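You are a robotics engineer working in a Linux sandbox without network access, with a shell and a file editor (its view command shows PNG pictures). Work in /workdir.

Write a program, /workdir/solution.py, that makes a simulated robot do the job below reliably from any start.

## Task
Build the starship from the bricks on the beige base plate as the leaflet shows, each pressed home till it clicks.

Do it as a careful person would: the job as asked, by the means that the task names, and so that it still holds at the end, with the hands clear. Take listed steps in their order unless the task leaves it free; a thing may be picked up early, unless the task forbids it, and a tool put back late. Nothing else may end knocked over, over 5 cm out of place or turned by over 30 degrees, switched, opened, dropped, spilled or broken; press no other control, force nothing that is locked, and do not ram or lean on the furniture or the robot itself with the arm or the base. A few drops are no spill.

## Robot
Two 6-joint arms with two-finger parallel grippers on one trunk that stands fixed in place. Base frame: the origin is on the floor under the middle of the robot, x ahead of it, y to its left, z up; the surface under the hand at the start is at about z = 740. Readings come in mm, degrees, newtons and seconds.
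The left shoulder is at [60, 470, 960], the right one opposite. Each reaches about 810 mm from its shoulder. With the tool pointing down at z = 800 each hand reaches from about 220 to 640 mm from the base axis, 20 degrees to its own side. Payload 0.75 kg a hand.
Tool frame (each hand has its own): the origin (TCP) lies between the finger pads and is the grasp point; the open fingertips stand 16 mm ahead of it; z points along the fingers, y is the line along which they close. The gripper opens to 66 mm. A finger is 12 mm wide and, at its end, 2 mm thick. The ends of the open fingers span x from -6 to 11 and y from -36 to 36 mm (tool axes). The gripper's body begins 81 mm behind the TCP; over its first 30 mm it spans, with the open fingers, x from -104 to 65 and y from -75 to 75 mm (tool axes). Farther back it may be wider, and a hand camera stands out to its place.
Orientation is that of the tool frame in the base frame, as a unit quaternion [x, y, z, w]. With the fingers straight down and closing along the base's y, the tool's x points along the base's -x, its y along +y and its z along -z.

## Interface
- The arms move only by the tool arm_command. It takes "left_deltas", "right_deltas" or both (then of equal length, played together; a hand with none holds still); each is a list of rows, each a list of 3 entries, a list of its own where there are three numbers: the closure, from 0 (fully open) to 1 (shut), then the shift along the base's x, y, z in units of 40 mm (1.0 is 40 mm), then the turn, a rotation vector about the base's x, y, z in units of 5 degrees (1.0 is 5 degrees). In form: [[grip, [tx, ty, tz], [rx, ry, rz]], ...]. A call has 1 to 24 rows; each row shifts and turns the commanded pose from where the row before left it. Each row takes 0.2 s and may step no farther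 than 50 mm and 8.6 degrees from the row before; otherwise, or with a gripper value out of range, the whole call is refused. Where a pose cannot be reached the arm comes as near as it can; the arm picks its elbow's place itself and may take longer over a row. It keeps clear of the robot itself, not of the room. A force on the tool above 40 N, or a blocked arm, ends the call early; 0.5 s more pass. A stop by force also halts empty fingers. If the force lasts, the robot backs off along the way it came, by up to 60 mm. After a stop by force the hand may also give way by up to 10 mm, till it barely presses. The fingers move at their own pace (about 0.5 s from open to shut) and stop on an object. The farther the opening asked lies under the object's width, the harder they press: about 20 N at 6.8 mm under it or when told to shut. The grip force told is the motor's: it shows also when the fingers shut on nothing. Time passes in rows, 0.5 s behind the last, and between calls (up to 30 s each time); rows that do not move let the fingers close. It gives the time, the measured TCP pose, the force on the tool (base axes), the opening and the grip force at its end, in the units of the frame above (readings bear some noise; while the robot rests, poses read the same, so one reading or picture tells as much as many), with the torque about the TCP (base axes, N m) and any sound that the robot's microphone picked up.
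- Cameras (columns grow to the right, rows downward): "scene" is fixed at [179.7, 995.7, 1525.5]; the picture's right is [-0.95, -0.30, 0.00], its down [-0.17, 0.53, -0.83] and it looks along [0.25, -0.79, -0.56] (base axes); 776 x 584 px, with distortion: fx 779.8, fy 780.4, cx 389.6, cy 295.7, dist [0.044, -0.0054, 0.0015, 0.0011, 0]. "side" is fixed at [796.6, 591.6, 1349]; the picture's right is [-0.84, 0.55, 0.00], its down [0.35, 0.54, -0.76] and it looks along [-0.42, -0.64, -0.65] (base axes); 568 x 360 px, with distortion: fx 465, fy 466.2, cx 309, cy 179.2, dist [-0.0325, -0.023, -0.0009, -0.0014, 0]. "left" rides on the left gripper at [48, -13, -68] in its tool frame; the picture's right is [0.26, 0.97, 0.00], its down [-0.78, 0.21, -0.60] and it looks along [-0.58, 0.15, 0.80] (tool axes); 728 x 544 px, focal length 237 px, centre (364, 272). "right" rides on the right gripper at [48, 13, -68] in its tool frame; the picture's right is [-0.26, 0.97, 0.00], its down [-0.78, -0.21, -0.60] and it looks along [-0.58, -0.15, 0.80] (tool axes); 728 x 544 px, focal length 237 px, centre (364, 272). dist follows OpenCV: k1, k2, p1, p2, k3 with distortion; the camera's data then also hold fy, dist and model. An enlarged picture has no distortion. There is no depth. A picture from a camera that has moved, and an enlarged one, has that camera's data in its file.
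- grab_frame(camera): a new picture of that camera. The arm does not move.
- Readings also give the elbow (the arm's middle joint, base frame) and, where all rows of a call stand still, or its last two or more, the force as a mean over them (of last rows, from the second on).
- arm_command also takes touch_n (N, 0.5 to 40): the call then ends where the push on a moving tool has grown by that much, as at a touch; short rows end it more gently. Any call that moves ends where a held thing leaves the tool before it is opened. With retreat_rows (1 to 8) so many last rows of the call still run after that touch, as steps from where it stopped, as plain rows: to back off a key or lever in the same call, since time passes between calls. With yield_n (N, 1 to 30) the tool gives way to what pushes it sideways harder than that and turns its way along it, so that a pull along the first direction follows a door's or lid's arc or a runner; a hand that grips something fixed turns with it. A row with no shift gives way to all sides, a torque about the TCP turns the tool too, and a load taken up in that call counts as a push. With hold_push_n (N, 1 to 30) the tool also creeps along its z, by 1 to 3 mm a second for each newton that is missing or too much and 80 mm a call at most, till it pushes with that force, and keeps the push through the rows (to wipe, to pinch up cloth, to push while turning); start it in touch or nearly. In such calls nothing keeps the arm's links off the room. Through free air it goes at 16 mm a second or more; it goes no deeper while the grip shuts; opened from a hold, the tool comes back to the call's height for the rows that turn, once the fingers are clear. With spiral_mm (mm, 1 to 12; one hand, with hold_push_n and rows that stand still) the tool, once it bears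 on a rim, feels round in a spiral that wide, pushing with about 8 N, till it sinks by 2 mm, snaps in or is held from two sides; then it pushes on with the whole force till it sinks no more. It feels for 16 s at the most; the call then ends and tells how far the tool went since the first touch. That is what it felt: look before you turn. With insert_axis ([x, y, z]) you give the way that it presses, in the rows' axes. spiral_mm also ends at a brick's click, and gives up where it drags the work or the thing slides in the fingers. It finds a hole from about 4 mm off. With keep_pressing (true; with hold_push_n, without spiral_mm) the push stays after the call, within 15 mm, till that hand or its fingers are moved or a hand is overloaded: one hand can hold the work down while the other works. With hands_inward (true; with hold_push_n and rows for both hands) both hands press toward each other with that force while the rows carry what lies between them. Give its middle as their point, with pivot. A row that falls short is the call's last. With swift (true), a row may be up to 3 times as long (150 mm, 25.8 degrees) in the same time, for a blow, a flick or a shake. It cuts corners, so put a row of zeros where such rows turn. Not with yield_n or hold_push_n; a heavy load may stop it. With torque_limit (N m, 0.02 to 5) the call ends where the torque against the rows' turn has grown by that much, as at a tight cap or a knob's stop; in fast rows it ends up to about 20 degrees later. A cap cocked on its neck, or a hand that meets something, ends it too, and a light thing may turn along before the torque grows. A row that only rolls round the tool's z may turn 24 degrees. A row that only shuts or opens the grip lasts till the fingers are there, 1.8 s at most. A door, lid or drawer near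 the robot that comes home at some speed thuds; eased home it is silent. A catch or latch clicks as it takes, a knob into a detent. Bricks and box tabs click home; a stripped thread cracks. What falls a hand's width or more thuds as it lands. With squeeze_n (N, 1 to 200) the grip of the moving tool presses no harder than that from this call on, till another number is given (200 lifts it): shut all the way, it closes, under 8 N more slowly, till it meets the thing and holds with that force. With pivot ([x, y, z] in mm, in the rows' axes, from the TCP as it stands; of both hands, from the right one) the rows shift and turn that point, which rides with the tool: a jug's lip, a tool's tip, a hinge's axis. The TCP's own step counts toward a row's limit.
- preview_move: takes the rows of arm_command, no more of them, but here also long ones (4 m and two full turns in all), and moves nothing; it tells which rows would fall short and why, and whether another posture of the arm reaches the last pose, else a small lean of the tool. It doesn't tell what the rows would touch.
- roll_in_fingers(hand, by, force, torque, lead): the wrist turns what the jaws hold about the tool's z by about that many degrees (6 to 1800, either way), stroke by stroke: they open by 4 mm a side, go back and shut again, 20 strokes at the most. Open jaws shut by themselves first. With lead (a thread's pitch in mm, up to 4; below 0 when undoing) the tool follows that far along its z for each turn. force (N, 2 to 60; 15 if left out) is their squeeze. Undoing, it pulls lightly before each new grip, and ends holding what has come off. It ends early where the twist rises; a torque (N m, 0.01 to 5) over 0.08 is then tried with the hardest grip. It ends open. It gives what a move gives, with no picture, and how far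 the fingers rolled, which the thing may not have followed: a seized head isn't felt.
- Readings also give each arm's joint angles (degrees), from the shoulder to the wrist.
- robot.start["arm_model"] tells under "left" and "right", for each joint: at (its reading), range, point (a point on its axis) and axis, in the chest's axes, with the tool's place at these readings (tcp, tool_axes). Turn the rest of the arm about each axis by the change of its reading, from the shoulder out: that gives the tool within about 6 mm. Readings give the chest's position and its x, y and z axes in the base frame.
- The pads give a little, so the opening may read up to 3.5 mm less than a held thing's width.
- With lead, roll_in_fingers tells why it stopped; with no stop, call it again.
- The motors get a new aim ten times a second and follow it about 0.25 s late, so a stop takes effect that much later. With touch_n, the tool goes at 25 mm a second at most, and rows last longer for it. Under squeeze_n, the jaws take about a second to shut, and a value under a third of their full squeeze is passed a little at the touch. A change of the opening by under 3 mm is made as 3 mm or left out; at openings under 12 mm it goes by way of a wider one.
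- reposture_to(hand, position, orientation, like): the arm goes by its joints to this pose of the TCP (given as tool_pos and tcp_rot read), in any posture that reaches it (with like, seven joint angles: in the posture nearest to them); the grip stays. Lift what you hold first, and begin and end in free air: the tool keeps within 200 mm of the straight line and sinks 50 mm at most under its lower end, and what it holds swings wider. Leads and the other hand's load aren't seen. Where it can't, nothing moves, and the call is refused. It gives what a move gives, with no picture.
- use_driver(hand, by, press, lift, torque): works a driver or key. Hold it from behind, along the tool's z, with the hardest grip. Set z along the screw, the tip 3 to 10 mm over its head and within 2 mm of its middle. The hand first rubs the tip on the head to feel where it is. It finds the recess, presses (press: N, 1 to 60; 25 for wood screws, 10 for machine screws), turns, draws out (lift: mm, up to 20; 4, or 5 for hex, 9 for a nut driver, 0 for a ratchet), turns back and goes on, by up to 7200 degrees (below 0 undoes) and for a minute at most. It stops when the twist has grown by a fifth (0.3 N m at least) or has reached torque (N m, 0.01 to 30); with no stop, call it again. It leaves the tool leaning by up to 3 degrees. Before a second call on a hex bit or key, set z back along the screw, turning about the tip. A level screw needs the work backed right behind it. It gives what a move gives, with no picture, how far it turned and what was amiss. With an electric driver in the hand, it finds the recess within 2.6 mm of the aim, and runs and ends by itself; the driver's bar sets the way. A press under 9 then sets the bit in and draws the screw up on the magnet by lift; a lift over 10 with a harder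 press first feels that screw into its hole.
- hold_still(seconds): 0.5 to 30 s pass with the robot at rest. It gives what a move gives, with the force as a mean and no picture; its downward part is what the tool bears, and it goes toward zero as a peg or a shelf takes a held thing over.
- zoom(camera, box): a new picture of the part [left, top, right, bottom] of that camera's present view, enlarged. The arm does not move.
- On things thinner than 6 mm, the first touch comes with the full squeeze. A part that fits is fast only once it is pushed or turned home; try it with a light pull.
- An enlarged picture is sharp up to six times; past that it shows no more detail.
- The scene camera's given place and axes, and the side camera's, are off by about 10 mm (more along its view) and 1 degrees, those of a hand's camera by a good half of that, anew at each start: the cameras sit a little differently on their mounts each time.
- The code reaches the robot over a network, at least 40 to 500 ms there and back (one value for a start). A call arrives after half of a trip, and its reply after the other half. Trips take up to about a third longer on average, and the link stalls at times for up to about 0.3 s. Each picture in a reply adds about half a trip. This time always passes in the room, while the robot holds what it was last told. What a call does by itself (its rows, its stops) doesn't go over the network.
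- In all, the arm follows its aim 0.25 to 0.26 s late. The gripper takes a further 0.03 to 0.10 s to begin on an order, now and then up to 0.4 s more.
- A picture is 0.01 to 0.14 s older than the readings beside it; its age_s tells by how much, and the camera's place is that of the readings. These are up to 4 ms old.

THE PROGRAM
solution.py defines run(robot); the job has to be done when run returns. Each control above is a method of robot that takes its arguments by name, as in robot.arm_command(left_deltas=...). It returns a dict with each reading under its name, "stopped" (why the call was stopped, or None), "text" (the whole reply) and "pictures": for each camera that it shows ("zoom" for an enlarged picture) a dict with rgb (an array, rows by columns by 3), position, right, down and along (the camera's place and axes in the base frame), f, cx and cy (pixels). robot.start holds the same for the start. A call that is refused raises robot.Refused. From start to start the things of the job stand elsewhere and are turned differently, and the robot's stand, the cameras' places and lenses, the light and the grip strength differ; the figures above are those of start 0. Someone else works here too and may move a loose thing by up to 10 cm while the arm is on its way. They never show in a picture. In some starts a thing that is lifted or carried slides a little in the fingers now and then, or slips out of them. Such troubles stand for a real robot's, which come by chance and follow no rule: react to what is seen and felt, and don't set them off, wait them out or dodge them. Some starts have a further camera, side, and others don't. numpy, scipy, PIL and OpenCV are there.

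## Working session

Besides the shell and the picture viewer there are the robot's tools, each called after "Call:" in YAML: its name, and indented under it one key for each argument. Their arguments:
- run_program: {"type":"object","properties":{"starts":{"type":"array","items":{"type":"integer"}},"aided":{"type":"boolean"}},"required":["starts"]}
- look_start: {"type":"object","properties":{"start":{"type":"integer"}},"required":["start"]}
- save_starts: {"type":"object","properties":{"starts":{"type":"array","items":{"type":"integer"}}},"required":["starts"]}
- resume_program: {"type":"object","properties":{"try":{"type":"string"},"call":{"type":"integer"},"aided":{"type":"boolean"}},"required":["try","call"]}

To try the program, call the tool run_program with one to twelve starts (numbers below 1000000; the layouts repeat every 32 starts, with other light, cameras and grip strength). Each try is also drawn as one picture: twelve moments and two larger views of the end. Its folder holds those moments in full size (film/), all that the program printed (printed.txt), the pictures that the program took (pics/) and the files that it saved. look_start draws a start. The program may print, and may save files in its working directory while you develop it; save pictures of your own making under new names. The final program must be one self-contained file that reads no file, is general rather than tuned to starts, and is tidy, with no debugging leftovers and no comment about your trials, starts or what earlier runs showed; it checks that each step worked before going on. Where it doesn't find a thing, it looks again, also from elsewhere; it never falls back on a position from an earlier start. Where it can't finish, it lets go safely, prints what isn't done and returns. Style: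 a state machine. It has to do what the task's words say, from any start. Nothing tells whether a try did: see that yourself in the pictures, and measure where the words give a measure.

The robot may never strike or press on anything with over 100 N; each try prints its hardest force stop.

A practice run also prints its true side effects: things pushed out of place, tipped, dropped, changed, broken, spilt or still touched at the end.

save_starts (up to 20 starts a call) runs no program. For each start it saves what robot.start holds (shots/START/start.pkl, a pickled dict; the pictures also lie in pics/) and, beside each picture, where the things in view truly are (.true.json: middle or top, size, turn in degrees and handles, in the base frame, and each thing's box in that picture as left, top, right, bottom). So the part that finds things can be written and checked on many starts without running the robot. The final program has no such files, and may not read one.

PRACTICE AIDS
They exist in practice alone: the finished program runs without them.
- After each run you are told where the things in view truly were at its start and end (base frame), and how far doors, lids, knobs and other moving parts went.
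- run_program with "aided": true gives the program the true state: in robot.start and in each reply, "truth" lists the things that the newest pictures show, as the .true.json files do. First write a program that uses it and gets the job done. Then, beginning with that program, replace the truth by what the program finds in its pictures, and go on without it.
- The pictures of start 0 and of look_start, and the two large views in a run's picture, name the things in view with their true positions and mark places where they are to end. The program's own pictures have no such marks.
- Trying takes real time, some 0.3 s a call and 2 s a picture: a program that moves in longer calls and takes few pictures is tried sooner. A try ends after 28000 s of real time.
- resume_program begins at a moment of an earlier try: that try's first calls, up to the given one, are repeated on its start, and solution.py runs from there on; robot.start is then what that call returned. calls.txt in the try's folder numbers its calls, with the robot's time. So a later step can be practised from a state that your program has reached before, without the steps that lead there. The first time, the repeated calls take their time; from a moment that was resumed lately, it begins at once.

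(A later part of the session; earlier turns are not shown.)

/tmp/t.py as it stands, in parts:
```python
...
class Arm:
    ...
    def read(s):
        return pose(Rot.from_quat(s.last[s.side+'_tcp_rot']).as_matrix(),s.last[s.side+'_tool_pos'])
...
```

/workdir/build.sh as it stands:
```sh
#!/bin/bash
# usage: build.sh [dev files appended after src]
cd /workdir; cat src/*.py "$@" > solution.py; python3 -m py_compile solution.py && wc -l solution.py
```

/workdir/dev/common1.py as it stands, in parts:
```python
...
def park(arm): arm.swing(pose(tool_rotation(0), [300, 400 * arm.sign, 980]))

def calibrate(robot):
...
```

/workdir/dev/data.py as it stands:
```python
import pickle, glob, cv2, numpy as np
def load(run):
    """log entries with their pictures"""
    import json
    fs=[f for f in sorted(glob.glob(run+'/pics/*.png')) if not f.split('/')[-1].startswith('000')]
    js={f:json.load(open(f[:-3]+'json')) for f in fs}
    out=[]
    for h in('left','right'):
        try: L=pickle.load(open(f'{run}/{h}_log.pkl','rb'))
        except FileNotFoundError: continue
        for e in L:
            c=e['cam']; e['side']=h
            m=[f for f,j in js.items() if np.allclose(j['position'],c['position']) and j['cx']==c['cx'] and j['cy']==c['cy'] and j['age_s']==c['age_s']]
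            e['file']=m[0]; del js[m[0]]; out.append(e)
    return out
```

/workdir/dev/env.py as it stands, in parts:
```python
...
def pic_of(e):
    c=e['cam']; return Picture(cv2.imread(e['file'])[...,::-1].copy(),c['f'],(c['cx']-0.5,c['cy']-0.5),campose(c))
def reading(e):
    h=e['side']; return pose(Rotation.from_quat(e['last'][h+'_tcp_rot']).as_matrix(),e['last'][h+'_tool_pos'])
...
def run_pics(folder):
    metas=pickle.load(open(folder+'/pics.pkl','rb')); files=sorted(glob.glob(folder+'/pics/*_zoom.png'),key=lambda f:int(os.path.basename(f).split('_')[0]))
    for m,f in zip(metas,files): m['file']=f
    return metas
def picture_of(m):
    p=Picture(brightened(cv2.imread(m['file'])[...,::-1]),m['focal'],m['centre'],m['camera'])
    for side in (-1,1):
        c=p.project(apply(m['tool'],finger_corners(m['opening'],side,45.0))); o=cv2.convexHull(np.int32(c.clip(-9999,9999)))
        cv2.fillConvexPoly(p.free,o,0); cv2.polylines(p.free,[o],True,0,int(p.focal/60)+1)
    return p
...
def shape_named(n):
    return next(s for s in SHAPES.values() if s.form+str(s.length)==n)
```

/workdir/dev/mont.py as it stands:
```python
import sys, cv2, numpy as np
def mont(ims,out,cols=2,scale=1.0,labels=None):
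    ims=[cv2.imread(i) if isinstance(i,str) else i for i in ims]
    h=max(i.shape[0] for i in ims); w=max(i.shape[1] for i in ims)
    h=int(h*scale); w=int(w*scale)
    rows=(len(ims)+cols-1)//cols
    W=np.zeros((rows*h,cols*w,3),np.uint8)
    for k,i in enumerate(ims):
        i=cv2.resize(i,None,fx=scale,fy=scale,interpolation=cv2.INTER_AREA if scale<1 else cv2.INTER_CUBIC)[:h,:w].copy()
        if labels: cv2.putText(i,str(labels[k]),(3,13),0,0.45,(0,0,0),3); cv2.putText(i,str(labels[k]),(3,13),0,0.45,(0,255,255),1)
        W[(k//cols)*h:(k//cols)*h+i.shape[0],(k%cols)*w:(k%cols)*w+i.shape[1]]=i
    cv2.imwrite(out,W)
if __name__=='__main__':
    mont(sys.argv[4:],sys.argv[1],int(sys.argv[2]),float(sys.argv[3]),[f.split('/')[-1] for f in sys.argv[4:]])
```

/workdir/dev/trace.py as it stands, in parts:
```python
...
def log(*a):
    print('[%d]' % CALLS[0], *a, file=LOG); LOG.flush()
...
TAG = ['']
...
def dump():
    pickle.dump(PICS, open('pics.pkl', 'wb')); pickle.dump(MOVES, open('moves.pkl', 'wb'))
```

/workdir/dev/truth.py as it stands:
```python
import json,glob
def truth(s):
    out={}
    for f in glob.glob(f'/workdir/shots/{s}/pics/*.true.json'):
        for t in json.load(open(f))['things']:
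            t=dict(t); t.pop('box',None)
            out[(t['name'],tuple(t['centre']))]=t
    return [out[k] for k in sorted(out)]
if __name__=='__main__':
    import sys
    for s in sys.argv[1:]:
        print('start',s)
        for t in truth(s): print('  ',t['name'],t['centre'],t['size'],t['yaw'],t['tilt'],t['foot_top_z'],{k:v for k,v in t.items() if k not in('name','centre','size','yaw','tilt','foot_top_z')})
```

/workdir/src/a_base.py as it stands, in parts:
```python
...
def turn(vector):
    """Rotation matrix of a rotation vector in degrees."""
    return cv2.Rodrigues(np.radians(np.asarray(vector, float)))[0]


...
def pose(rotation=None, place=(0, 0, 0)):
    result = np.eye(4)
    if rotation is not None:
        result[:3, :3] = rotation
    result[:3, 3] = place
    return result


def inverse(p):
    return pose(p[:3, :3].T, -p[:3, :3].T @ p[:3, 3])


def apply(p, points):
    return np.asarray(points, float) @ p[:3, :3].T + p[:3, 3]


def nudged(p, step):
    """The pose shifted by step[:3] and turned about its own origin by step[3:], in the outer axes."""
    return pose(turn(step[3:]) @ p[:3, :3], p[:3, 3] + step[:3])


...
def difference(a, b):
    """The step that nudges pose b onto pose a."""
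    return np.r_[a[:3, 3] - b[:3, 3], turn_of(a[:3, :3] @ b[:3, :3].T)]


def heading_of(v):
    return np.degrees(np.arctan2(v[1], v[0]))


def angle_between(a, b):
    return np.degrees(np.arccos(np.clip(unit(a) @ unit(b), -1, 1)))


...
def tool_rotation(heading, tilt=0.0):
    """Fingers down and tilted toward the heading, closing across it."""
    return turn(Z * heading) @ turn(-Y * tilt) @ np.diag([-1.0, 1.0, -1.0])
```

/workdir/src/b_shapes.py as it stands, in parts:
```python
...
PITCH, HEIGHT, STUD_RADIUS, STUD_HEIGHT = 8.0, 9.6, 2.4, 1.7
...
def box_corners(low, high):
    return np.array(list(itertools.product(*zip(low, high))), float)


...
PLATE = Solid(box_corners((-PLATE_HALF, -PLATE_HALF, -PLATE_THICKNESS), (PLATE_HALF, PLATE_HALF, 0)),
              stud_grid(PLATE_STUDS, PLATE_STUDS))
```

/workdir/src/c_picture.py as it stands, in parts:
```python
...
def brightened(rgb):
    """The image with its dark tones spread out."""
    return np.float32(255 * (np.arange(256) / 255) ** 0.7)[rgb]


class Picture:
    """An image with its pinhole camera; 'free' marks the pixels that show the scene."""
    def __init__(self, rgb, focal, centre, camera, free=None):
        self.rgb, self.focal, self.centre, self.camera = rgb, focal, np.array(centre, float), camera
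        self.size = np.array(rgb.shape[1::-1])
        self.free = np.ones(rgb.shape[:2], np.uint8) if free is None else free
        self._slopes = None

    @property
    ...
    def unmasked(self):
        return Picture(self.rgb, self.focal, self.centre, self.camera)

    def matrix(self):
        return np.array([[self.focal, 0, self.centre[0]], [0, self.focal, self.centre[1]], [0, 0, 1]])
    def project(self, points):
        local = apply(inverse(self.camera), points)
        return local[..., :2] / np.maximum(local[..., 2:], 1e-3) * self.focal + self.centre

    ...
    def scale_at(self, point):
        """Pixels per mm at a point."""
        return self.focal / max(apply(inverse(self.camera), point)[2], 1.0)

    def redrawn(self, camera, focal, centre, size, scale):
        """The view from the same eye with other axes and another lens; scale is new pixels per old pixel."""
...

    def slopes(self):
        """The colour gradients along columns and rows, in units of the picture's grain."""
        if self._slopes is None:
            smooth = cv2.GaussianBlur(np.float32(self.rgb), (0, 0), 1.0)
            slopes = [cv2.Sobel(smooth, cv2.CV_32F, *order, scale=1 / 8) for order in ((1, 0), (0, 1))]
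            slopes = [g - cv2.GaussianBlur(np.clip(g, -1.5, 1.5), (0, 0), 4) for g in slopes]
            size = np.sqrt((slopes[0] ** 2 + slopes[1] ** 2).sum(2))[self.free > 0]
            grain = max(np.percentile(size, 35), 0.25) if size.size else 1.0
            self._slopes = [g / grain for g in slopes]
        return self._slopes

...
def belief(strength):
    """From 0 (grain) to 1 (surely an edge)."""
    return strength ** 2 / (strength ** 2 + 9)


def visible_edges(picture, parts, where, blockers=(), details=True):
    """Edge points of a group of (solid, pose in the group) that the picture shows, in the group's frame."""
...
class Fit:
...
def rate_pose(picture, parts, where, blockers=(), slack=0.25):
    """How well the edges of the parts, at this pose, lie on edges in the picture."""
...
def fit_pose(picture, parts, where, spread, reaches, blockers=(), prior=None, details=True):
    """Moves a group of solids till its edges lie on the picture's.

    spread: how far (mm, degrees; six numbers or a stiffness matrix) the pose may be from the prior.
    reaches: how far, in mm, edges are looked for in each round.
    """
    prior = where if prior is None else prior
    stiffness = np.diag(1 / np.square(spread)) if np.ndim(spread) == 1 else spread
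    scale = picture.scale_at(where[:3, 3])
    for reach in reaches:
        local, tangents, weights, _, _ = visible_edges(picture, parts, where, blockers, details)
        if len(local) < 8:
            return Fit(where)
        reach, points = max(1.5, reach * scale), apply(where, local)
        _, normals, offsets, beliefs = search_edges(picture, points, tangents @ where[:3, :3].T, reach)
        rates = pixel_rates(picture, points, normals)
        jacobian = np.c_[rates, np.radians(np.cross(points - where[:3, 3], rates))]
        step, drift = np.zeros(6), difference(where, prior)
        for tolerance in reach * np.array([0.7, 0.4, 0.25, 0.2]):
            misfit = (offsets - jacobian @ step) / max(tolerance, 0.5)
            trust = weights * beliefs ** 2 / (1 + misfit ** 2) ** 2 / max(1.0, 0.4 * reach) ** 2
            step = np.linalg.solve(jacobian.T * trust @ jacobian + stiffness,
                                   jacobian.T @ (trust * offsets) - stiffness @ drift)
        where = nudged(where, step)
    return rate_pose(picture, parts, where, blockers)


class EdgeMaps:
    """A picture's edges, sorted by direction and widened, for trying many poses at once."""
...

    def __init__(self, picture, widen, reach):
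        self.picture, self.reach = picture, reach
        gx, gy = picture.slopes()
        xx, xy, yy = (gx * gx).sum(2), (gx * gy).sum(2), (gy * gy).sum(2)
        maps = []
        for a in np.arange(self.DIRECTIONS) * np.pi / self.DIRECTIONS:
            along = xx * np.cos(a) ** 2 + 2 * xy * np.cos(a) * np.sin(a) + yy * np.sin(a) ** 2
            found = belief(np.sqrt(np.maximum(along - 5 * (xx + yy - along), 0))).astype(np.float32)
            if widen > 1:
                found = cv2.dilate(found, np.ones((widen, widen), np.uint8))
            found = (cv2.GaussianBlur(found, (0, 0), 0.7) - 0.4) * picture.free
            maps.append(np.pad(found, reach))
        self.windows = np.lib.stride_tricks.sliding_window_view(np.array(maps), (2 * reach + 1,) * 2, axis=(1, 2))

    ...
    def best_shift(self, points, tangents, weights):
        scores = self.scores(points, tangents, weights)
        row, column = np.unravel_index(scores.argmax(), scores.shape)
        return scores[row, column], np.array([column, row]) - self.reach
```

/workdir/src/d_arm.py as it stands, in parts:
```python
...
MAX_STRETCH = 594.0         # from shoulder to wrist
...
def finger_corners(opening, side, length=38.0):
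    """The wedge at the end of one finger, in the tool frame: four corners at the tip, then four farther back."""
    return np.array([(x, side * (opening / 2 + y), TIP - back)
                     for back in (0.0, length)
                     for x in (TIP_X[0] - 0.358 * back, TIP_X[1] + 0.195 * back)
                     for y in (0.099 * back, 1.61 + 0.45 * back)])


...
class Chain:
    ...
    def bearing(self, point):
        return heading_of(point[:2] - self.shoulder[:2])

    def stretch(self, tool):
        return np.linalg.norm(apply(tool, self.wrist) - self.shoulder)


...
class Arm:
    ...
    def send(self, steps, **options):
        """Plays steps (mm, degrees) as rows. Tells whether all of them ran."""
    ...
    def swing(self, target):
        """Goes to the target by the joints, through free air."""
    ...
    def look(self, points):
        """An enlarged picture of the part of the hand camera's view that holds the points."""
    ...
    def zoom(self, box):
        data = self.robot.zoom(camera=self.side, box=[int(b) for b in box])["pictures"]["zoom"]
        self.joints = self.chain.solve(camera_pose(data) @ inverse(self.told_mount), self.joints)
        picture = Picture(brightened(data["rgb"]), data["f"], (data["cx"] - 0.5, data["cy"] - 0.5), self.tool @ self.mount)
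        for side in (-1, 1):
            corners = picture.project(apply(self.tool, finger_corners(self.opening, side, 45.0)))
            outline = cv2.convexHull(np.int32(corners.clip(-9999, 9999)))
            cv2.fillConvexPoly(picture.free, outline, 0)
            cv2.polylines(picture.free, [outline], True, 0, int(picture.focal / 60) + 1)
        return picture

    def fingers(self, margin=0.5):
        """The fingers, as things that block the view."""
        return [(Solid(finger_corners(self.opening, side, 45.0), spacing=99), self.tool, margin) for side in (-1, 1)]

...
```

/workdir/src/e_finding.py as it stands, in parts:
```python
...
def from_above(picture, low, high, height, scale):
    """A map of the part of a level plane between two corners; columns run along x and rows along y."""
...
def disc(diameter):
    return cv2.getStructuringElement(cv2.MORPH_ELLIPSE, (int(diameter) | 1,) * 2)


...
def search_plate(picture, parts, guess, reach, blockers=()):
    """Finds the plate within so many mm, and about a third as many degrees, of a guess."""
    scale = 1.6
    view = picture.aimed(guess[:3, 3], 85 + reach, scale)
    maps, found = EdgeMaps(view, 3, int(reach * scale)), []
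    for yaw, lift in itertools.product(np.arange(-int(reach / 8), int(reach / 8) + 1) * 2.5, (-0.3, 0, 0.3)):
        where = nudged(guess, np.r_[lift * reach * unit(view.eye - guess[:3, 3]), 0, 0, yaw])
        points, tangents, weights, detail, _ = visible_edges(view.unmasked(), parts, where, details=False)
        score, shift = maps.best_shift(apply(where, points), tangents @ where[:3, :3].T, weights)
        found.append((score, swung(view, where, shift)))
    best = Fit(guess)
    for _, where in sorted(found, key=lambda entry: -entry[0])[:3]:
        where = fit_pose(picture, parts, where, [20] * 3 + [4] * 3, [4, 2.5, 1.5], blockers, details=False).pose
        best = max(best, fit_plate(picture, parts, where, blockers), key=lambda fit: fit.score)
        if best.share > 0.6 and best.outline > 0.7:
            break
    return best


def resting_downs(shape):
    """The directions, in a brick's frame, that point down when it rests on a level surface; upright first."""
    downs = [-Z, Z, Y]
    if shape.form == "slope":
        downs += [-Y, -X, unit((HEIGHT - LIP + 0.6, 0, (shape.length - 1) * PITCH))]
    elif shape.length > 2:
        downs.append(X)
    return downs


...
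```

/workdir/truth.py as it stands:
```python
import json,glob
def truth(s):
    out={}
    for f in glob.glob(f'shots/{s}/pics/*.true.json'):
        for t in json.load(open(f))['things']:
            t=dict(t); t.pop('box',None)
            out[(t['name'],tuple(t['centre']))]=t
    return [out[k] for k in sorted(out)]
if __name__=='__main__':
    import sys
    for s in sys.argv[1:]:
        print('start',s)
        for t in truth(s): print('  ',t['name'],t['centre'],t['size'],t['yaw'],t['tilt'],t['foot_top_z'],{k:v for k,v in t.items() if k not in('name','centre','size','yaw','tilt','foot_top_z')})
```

View /tmp/v.png

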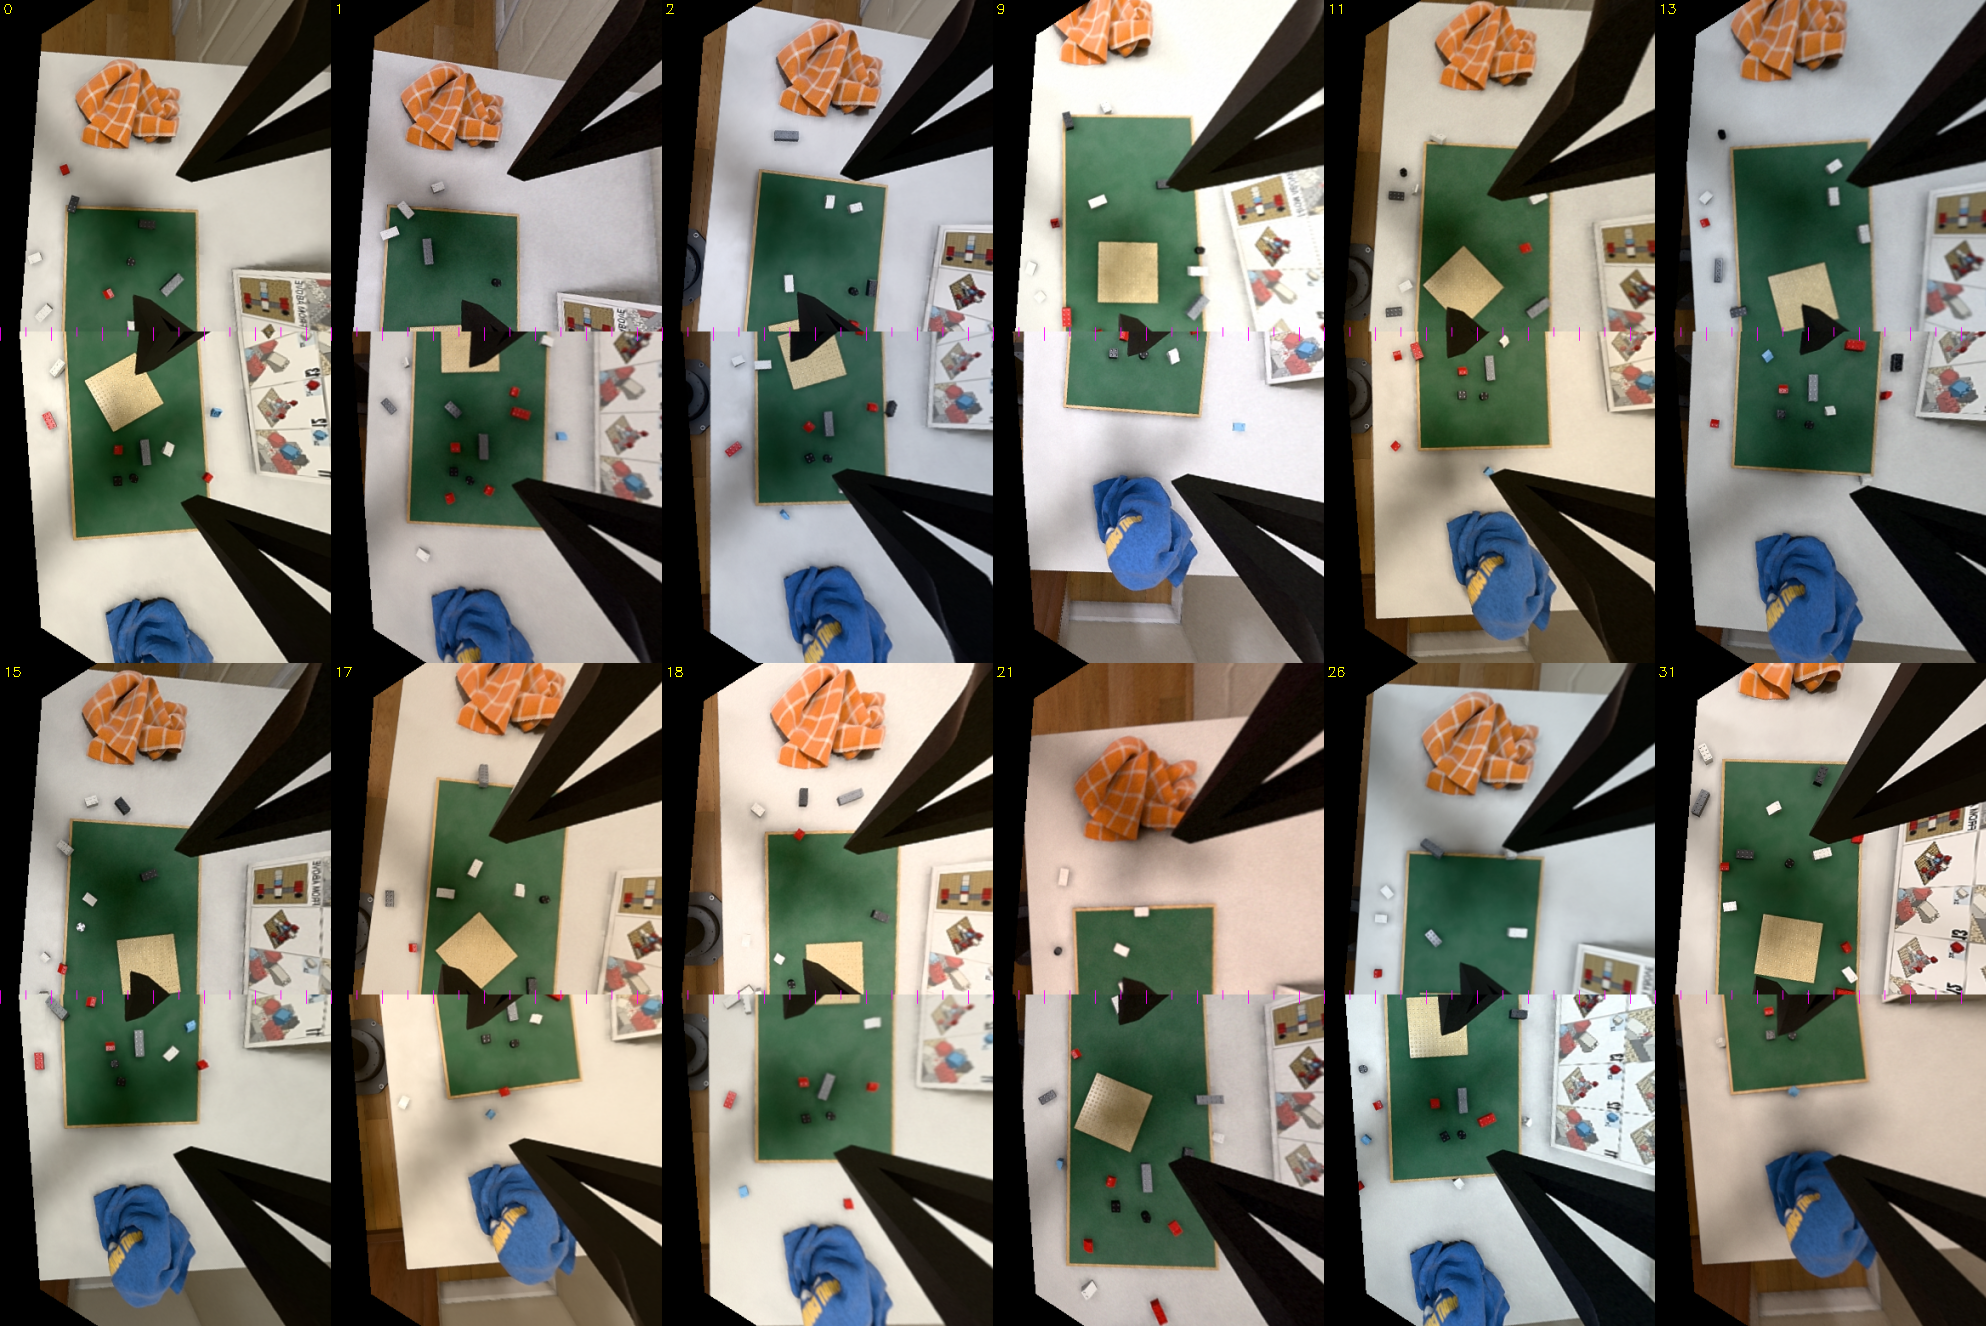

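```bash
cd /workdir; python3 - <<'E'
import re
p='src/c_picture.py'; s=open(p).read()
s=s.replace('''        return Picture(self.rgb, self.focal, self.centre, self.camera)

    def matrix''','''        return self.masked(None)

    def masked(self, free):
        other = Picture(self.rgb, self.focal, self.centre, self.camera, free)
        other.gradients = self.gradients
        return other

    def without(self, bodies, margin):
        """The picture with convex bodies (their corners) masked out, and so many degrees around them."""
        free = self.free.copy()
        for corners in bodies:
            outline = cv2.convexHull(np.int32(self.project(corners).clip(-9999, 9999)))
            cv2.fillConvexPoly(free, outline, 0)
            cv2.polylines(free, [outline], True, 0, int(2 * self.focal * np.radians(margin)) + 1)
        return self.masked(free)

    def matrix''')
s=s.replace("        self._slopes = None\n","        self.gradients = []\n")
s=s.replace('''        if self._slopes is None:
''','''        if not self.gradients:
''').replace('''            self._slopes = [g / grain for g in slopes]
        return self._slopes''','''            self.gradients += [g / grain for g in slopes]
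        return self.gradients''')
s=s.replace('''    def slopes(self):''','''    def overhead(self, where, radius, scale):
        """A cut-out that looks straight down on the x-y plane of a pose, with y running up."""
        eye, half = apply(inverse(where), self.eye), int(radius * scale)
        return self.redrawn(where @ pose(np.diag([1.0, -1, -1]), eye), scale * eye[2], half + scale * eye[:2] * (1, -1),
                            (2 * half + 1, 2 * half + 1), scale / self.scale_at(where[:3, 3]))

    def slopes(self):''')
s=s.replace('''    for reach in reaches:
        local, tangents, weights, _, _ = visible_edges(picture, parts, where, blockers, details)
''','''    for index, reach in enumerate(reaches):
        if index == 0 or len(parts) == 1:
            local, tangents, weights, _, _ = visible_edges(picture, parts, where, blockers, details)
''')
open(p,'w').write(s)
p='src/e_finding.py'; s=open(p).read()
s=s.replace('''def resting_downs(''','''def track_plate(picture, parts, guess, reach=12.0, yaws=np.arange(-7.5, 8, 1.5)):
    """Finds the plate by its studs, after it has slid on the board by up to so many mm."""
    scale = 2.0
    view = picture.overhead(guess, 82, scale)
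    maps = EdgeMaps(view, 1, int(reach * scale))
    points, tangents, weights, detail, owner = visible_edges(view.unmasked(), parts, guess)
    weights = (weights * np.where(detail, 1.0, 2.0))[owner == 0]
    points, tangents = points[owner == 0], tangents[owner == 0]
    steps = np.arange(-maps.reach, maps.reach + 1) / scale
    shifts = np.dstack(np.meshgrid(steps, -steps, [0.0]))
    peaks = []
    for yaw in yaws:
        turned = guess @ pose(turn(Z * yaw))
        scores = maps.scores(apply(turned, points), tangents @ turned[:3, :3].T, weights) - 0.2 * (shifts ** 2).sum(2)
        tops = scores == cv2.dilate(scores, disc(3 * scale))
        peaks += [(score, shift, yaw) for score, shift in zip(scores[tops], shifts[tops])]
    peaks.sort(key=lambda peak: -peak[0])
    _, shift, yaw = peaks[0]
    fit = fit_pose(picture, parts, guess @ pose(turn(Z * yaw), shift), [5] * 3 + [3] * 3, [1.2, 0.8, 0.6, 0.4])
    return fit, peaks


def resting_downs(''')
open(p,'w').write(s)
p='src/d_arm.py'; s=open(p).read()
a=s.index("        for side in (-1, 1):\n            corners = picture.project"); b=s.index("    def fingers(self")
s=s[:a]+'''        return picture.without([apply(self.tool, finger_corners(self.opening, side, 45.0)) for side in (-1, 1)], 0.5)

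'''+s[b:]
open(p,'w').write(s)
E
cd dev; cat > t1.py <<'E'
from env import *
rng=np.random.default_rng(0); parts=[(PLATE,np.eye(4))]; bad=0; n=0; tt=0
for folder in sorted(glob.glob('/workdir/runs/015_*')+glob.glob('/workdir/runs/020_*')):
    M=[m for m in run_pics(folder) if 'plate' in m and m['tag']=='place']
    for m in M[::3]:
        sh=shape_named(m['shape']); p=picture_of(m).without([apply(m['fit'],sh.extremes)],0.5)
        base=pose(turn(Z*heading_of(m['plate'][:3,0])),m['plate'][:3,3])
        res=[]
        for k in range(3):
            d=np.r_[rng.uniform(-6,6,2),rng.normal(0,.5),rng.normal(0,.3,2),rng.uniform(-4,4)]*(k>0)
            t=time.time(); f,pk=track_plate(p,parts,nudged(base,d)); tt+=time.time()-t; n+=1
            second=next(q[0] for q in pk if np.linalg.norm(q[1]-pk[0][1])>2.5)
            res.append((f,pk[0][0],second))
        dd=[np.linalg.norm(difference(r[0].pose,res[0][0].pose)[:3]) for r in res]
        d0=np.linalg.norm(difference(res[0][0].pose,m['plate'])[:3])
        if max(dd)>0.3 or d0>0.4 or res[0][0].share<0.65:
            bad+=max(dd)>0.3; print(folder[-11:],m['n'],'old %.1f'%d0,np.array(dd),[('%.2f %.2f %d %d'%(r[0].share,r[0].outline,r[1],r[2])) for r in res])
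print(bad,n,tt/n)
E
python3 t1.py
```

```text
/015_start0 75 old 0.9 [0.   0.31 0.02] ['0.74 0.99 164 160', '0.88 0.99 133 123', '0.73 0.99 96 83']
/015_start0 84 old 0.0 [0.   1.29 0.  ] ['0.88 0.99 166 129', '0.68 0.99 169 161', '0.88 0.99 69 50']
/015_start0 133 old 2.8 [0.   0.   0.01] ['0.77 0.99 186 112', '0.77 0.99 300 196', '0.77 0.99 291 215']
/015_start0 215 old 0.8 [0.   0.97 0.15] ['0.71 0.97 299 135', '0.60 0.70 189 32', '0.70 0.98 203 40']
/015_start0 233 old 6.1 [0.   0.53 4.56] ['0.17 0.35 -363 -363', '0.17 0.35 -380 -380', '0.16 0.30 -366 -368']
/015_start0 242 old 12.5 [ 0.   15.25  2.5 ] ['0.18 0.34 -286 -290', '0.21 0.47 -273 -290', '0.19 0.41 -282 -286']
015_start13 165 old 3.2 [0.   3.39 0.92] ['0.17 0.98 -480 -499', '0.16 0.98 -472 -503', '0.18 0.98 -484 -494']
015_start13 174 old 3.5 [0.   0.56 0.29] ['0.19 0.99 -428 -462', '0.18 0.98 -417 -458', '0.18 0.98 -427 -472']
015_start13 183 old 3.1 [0.   0.93 0.41] ['0.20 0.99 -443 -491', '0.19 0.99 -442 -498', '0.19 0.99 -451 -499']
015_start13 205 old 2.8 [0.   0.63 0.37] ['0.18 0.33 -689 -695', '0.17 0.32 -704 -717', '0.18 0.40 -701 -707']
015_start13 214 old 10.1 [0.   0.46 0.35] ['0.19 0.70 -419 -422', '0.18 0.69 -398 -404', '0.19 0.69 -406 -428']
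015_start13 223 old 14.0 [0.   0.99 9.05] ['0.58 0.40 -326 -329', '0.44 0.37 -290 -298', '0.40 0.49 -320 -336']
015_start13 232 old 8.9 [0. 0. 0.] ['0.71 0.46 -163 -185', '0.71 0.46 -156 -176', '0.71 0.46 -124 -132']
015_start13 241 old 0.0 [0. 8. 8.] ['0.71 0.64 169 137', '0.74 0.62 76 71', '0.69 0.73 84 83']
015_start13 250 old 0.0 [0. 8. 8.] ['0.71 0.66 184 151', '0.73 0.63 76 74', '0.69 0.71 132 129']
015_start13 259 old 0.0 [0. 8. 8.] ['0.71 0.66 172 144', '0.74 0.63 5 -4', '0.74 0.63 68 64']
015_start13 281 old 3.6 [0.   0.01 0.  ] ['0.72 0.96 330 177', '0.72 0.96 236 137', '0.72 0.96 259 135']
015_start13 326 old 1.2 [0.   0.23 0.23] ['0.69 0.70 441 278', '0.70 0.69 318 164', '0.70 0.69 307 184']
015_start13 369 old 0.8 [0.   0.56 0.03] ['0.19 0.81 -339 -364', '0.19 0.77 -340 -346', '0.19 0.80 -350 -368']
015_start13 378 old 2.9 [0.   1.46 2.18] ['0.18 0.80 -358 -372', '0.17 0.69 -365 -401', '0.20 0.88 -352 -372']
015_start13 387 old 5.1 [0.   1.12 0.35] ['0.19 0.78 -347 -413', '0.19 0.87 -342 -380', '0.19 0.80 -363 -394']
015_start13 396 old 6.1 [0.   0.36 0.72] ['0.18 0.65 -415 -449', '0.19 0.69 -411 -445', '0.19 0.68 -400 -453']
015_start13 405 old 9.5 [0.   0.9  3.43] ['0.17 0.73 -347 -368', '0.17 0.75 -361 -385', '0.15 0.29 -401 -418']
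015_start13 414 old 8.6 [0.   0.93 0.74] ['0.19 0.77 -340 -376', '0.19 0.72 -339 -376', '0.17 0.65 -365 -399']
/015_start6 55 old 0.4 [0.   7.96 8.16] ['0.72 0.54 35 30', '0.70 0.57 39 36', '0.81 0.58 63 60']
/015_start6 82 old 0.0 [0.   0.   1.39] ['0.87 0.99 103 94', '0.87 0.99 109 98', '0.72 1.00 101 78']
/015_start6 91 old 0.0 [0. 8. 0.] ['0.87 0.89 112 105', '0.87 0.99 119 109', '0.87 0.89 95 94']
/015_start6 108 old 0.0 [0.   8.01 8.01] ['0.79 0.79 -26 -29', '0.82 0.99 -31 -45', '0.79 0.78 -32 -39']
/015_start6 114 old 0.0 [0.   8.01 8.01] ['0.79 0.78 -22 -26', '0.79 0.77 -28 -32', '0.81 0.99 -15 -27']
/015_start6 172 old 0.0 [ 0.    0.   11.28] ['0.67 0.66 -167 -171', '0.67 0.66 -181 -183', '0.65 0.21 -172 -180']
/015_start6 178 old 0.0 [0. 8. 0.] ['0.69 0.64 -172 -174', '0.69 0.99 -182 -183', '0.69 0.64 -184 -188']
/015_start6 198 old 8.0 [ 0.  0. 16.] ['0.64 0.89 131 123', '0.64 0.89 148 133', '0.64 0.83 82 52']
/015_start6 207 old 10.1 [ 0.    5.18 21.39] ['0.16 0.15 -250 -254', '0.14 0.15 -249 -252', '0.18 0.99 -265 -270']
/015_start6 216 old 9.7 [0.   7.48 8.52] ['0.15 0.11 -264 -266', '0.16 0.22 -290 -294', '0.16 0.25 -272 -279']
/015_start6 225 old 4.9 [0.   3.26 0.67] ['0.14 0.23 -352 -357', '0.15 0.23 -345 -349', '0.14 0.22 -356 -360']
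/015_start6 234 old 12.0 [0.   1.36 1.77] ['0.15 0.35 -297 -298', '0.15 0.26 -297 -309', '0.14 0.37 -295 -299']
/015_start6 243 old 13.8 [ 0.    8.53 12.15] ['0.13 0.06 -289 -297', '0.14 0.07 -241 -247', '0.12 0.18 -312 -312']
/015_start6 252 old 13.0 [0.   5.24 4.84] ['0.15 0.17 -240 -241', '0.16 0.19 -226 -226', '0.14 0.19 -208 -208']
/015_start6 276 old 1.6 [0.   6.8  1.21] ['0.15 0.58 -293 -302', '0.12 0.44 -302 -304', '0.15 0.59 -296 -301']
/015_start6 285 old 4.5 [0.   2.39 9.15] ['0.18 0.59 -83 -84', '0.15 0.47 -90 -93', '0.15 0.46 -82 -83']
/015_start6 294 old 7.6 [0.   3.45 2.71] ['0.10 0.23 -226 -226', '0.10 0.23 -230 -235', '0.10 0.20 -237 -238']
/015_start6 303 old 13.3 [ 0.    0.67 17.58] ['0.13 0.19 -272 -276', '0.13 0.21 -246 -256', '0.11 0.13 -266 -267']Traceback (most recent call last):
  File "/workdir/dev/t1.py", line 12, in <module>
    second=next(q[0] for q in pk if np.linalg.norm(q[1]-pk[0][1])>2.5)
StopIteration
```

```bash
cd /workdir; python3 - <<'E'
p='src/e_finding.py'; s=open(p).read()
a=s.index("def track_plate("); b=s.index("def resting_downs(")
s=s[:a]+'''def track_plate(picture, parts, guess, swing=7.5):
    """Finds the plate after it has slid on the board: first the grid of its studs, then which stud is which."""
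    scale = 2.5
    view = picture.overhead(guess, 68, scale)
    maps = EdgeMaps(view, 1, int(PITCH / 2 * scale) + 1, toll=0.15)
    points, tangents, weights, detail, owner = visible_edges(view.unmasked(), parts, guess)
    points, tangents, weights = (column[detail & (owner == 0)] for column in (points, tangents, weights))
    grids = []
    for yaw in np.arange(-swing, swing + 0.1, 1.5):
        turned = guess @ pose(turn(Z * yaw))
        score, shift = maps.best_shift(apply(turned, points), tangents @ turned[:3, :3].T, weights)
        grids.append((score, guess @ pose(turn(Z * yaw), (shift[0] / scale, -shift[1] / scale, 0))))
    grids.sort(key=lambda grid: -grid[0])
    best = Fit(guess)
    for _, where in grids[:3]:
        fit = fit_pose(picture, parts, where, [2] * 3 + [1.5] * 3, [1.0, 0.8, 0.8, 0.6, 0.4])
        best = max(best, fit, key=lambda fit: fit.share)
        if best.share > 0.75:
            break
    return count_studs(picture, parts, best, guess)


def count_studs(picture, parts, fit, guess, doubt=0.15):
    """Moves a fit by whole studs to where the plate's edges, and the guess, agree best with it."""
    fits = {(0, 0): fit}

    def worth(move):
        if move not in fits:
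            fits[move] = rate_pose(picture, parts, fit.pose @ pose(None, (PITCH * move[0], PITCH * move[1], 0)))
        return fits[move].score - doubt * np.square(difference(fits[move].pose, guess)[:2]).sum()

    move = (0, 0)
    for _ in range(5):
        move = max([(move[0] + a, move[1] + b) for a, b in ((0, 0), (1, 0), (-1, 0), (0, 1), (0, -1))], key=worth)
    return fit_pose(picture, parts, fits[move].pose, [2] * 3 + [1.5] * 3, [0.6, 0.4])


'''+s[b:]
open(p,'w').write(s)
p='src/c_picture.py'; s=open(p).read()
s=s.replace("def __init__(self, picture, widen, reach):","def __init__(self, picture, widen, reach, toll=0.4):").replace("(0, 0), 0.7) - 0.4) * picture.free","(0, 0), 0.7) - toll) * picture.free")
open(p,'w').write(s)
E
cd dev; cat > t1.py <<'E'
from env import *
rng=np.random.default_rng(0); parts=[(PLATE,np.eye(4))]; bad=0; n=0; tt=0
for folder in sorted(glob.glob('/workdir/runs/015_*')+glob.glob('/workdir/runs/020_*')):
    M=[m for m in run_pics(folder) if 'plate' in m and m['tag']=='place']
    for m in M[::3]:
        sh=shape_named(m['shape']); p=picture_of(m).without([apply(m['fit'],sh.extremes)],0.5)
        if rate_pose(p,parts,m['plate']).share<0.55 or angle_between(m['plate'][:3,2],Z)>2.5: continue
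        base=track_plate(p,parts,m['plate'])
        res=[]
        for k in range(2):
            d=np.r_[rng.uniform(-5,5,2),rng.normal(0,.5),rng.normal(0,.3,2),rng.uniform(-4,4)]
            t=time.time(); f=track_plate(p,parts,nudged(base.pose,d)); tt+=time.time()-t; n+=1
            res.append(f)
        dd=[np.linalg.norm(difference(r.pose,base.pose)[:3]) for r in res]
        d0=np.linalg.norm(difference(base.pose,m['plate'])[:3])
        if max(dd)>0.2 or d0>0.4 or base.share<0.65:
            bad+=max(dd)>0.2; print(folder[-11:],m['n'],'old %.1f'%d0,np.array(dd),[('%.2f %.2f %d'%(r.share,r.outline,r.score)) for r in [base]+res])
print(bad,n,tt/n)
E
python3 t1.py
```

```text
/015_start0 75 old 1.2 [0. 0.] ['0.88 0.99 510', '0.88 0.99 510', '0.88 0.99 510']
/015_start0 215 old 0.8 [0.07 0.09] ['0.71 0.98 723', '0.71 0.99 720', '0.70 0.99 716']
015_start13 241 old 0.0 [0. 8.] ['0.71 0.64 612', '0.71 0.64 612', '0.74 0.62 616']
015_start13 326 old 1.4 [0. 0.] ['0.70 0.69 487', '0.70 0.69 487', '0.70 0.69 487']
/015_start6 55 old 16.4 [15.97 15.98] ['0.81 0.62 575', '0.82 1.00 654', '0.82 1.00 655']
/015_start6 108 old 8.0 [8. 8.] ['0.79 0.78 242', '0.80 0.79 261', '0.80 0.79 261']
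/015_start6 114 old 8.0 [8.01 8.01] ['0.79 0.77 242', '0.80 0.79 264', '0.80 0.79 264']
/015_start6 172 old 8.0 [8. 8.] ['0.68 0.64 249', '0.69 0.64 268', '0.69 0.64 268']
/015_start6 178 old 8.0 [ 8. 16.] ['0.69 0.60 259', '0.70 0.62 280', '0.70 0.71 296']
/015_start6 198 old 8.0 [0. 0.] ['0.64 0.89 495', '0.64 0.89 495', '0.64 0.89 496']
/020_start0 61 old 8.0 [0. 0.] ['0.87 0.99 409', '0.87 0.99 409', '0.87 0.99 409']
/020_start0 67 old 8.0 [0. 0.] ['0.87 0.99 350', '0.87 0.99 350', '0.87 0.99 350']
/020_start0 73 old 8.0 [0. 0.] ['0.87 0.99 336', '0.87 0.99 336', '0.87 0.99 336']
/020_start0 155 old 0.0 [0. 0.] ['0.64 0.99 257', '0.64 0.99 257', '0.64 0.99 257']
/020_start0 179 old 0.0 [0. 0.] ['0.64 0.98 271', '0.64 0.98 271', '0.64 0.98 271']
/020_start6 62 old 1.7 [0. 0.] ['0.82 0.99 245', '0.82 0.99 245', '0.82 0.99 245']
/020_start6 68 old 8.0 [8. 0.] ['0.82 0.99 207', '0.83 0.99 210', '0.82 0.99 207']
/020_start6 74 old 8.1 [0. 8.] ['0.83 0.99 226', '0.83 0.99 226', '0.83 0.94 229']
8 192 0.2122293785214424
```

```bash
cd /workdir/dev; cat > s1.py <<'E'
from env import *
def mosaic(pics,low,high,scale):
    flat=None
    for p in pics:
        f=from_above(p,low,high,750,scale)
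        if flat is None: flat=f
        else:
            new=(f.free>0)&(flat.free==0); flat.rgb[new]=f.rgb[new]; flat.free[new]=1
    return flat
def cornerness(flat,scale):
    gx,gy=flat.slopes()
    xx,xy,yy=(gx*gx).sum(2),(gx*gy).sum(2),(gy*gy).sum(2)
    free=cv2.erode(flat.free,disc(5))
    w=free*belief(np.sqrt(np.maximum(xx+yy-6,0))/1.5)/np.maximum(xx+yy,1e-6)
    xx,xy,yy=(cv2.GaussianBlur(np.float32(v*w),(0,0),5*scale) for v in (xx,xy,yy))
    return (xx+yy)/2-np.sqrt(((xx-yy)/2)**2+xy**2),w*0+xx+yy
ims=[]
for s in (1,2,9,11,17,18):
    L=load(f'/workdir/runs/006_start{s}')
    for side in ('left','right')[s%2:s%2+1]:
        pics=[]
        for e in L:
            if e['tag']=='surveyz' and e['side']==side:
                p=pic_of(e); p.rgb=brightened(p.rgb); T=reading(e)
                pics.append(p.without([apply(T,finger_corners(66,k,45.0)) for k in (-1,1)],3))
        sc=1.5; lo=(230,-120) if side=='left' else (230,-520)
        flat=mosaic(pics,lo,(760,lo[1]+640),sc); c,d=cornerness(flat,sc)
        im=np.uint8(flat.rgb[...,::-1].clip(0,255)*flat.free[...,None]); cm=cv2.applyColorMap(np.uint8((c*1500).clip(0,255)),cv2.COLORMAP_JET)
        ims+=[im,cm]
mont(ims,'/tmp/v.png',4,0.55)
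E
python3 s1.py
```

```text
(no output)
```

View /tmp/v.png

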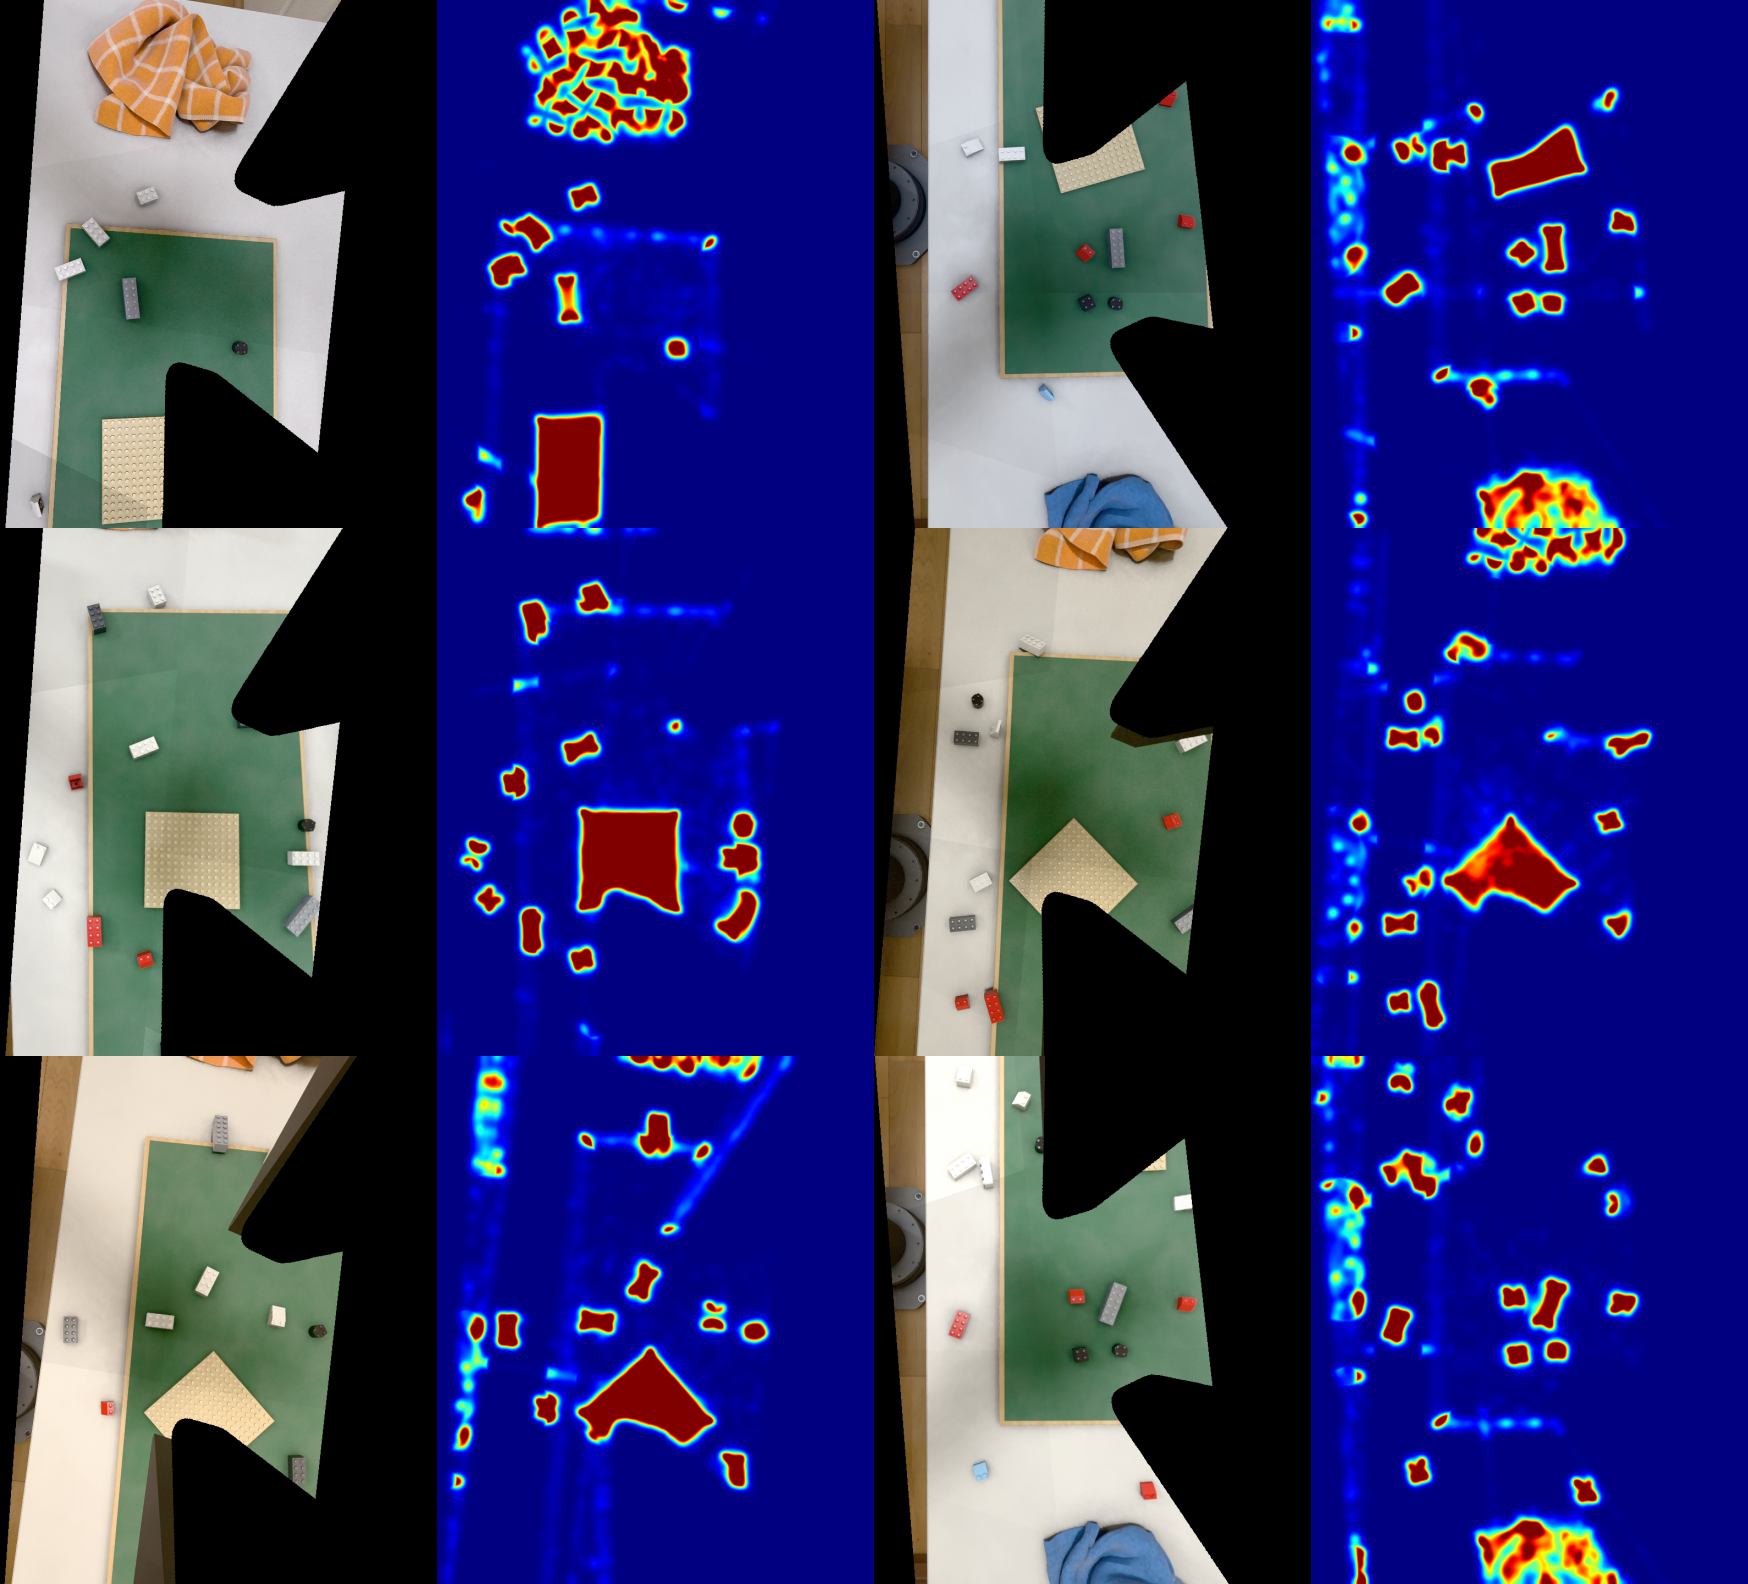

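```bash
cd /workdir; python3 - <<'E'
p='src/e_finding.py'; s=open(p).read()
s=s.replace('''    best = Fit(guess)
    for _, where in grids[:3]:''','''    best = Fit(guess)
    for _, where in grids[:3]:''').replace('''            break
    return count_studs(picture, parts, best, guess)
''','''            break
    return best
''').replace('''"""Finds the plate after it has slid on the board: first the grid of its studs, then which stud is which."""''','''"""Finds the plate by the grid of its studs, after it has slid by less than half a stud."""''')
s=s.replace("doubt=0.15","doubt=0.03")
open(p,'w').write(s)
p='src/d_arm.py'; s=open(p).read()
s=s.replace("finger_corners(self.opening, side, 45.0)) for side in (-1, 1)], 0.5)","finger_corners(self.opening, side, 65.0)) for side in (-1, 1)], 0.5)")
open(p,'w').write(s)
E
cat > dev/exp12.py <<'E'

def view_pose(arm, point, heading, tilt, distance, ahead):
    while True:
        rotation = tool_rotation(heading, tilt)
        sight = rotation @ turn(-Y * ahead) @ Z
        tool = pose(rotation, point - distance * sight - rotation @ arm.mount[:3, 3])
        if arm.chain.stretch(tool) < MAX_STRETCH - 10 or tilt > 50: return tool
        tilt += 3

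def experiment(robot):
    arms, plate = calibrate(robot)
    pickle.dump(plate, open('plate.pkl', 'wb'))
    for a in arms:
        for x, y in ((360, 450), (590, 450), (590, 150), (360, 150)):
            c = np.array([x, y * a.sign, 745.0])
            a.swing(view_pose(a, c, 0.5 * a.chain.bearing(c), 0, 330, 10)); a.send([np.zeros(6)] * 2)
            TAG[0] = 'cell'; p = a.look(c + box_corners([-125, -160, 0], [125, 160, 0])); p.meta['cell'] = c
            log('cell', c, a.joints, p.scale_at(c), a.reply['time'])
        spots = [np.array(t['centre'], float) for t in robot.start['truth'] if t['centre'][1] * a.sign > 0 and 'base' not in t['name']]
        spots.sort(key=lambda s: abs(s[1]))
        while spots:
            group = [s for s in spots if np.linalg.norm((s - spots[0])[:2]) < 150]
            c = (np.min(group, 0) + np.max(group, 0)) / 2
            a.swing(view_pose(a, c, a.chain.bearing(c), 12, 240, 12)); a.send([np.zeros(6)] * 2)
            for s in group:
                TAG[0] = 'spot'; p = a.look(s + box_corners([-40, -40, 0], [40, 40, 0])); p.meta['spot'] = s
            spots = [s for s in spots if not any(s is g for g in group)]
        park(a)
E
./build.sh dev/trace.py dev/common1.py dev/exp12.py
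```

```text
1092 solution.py
```

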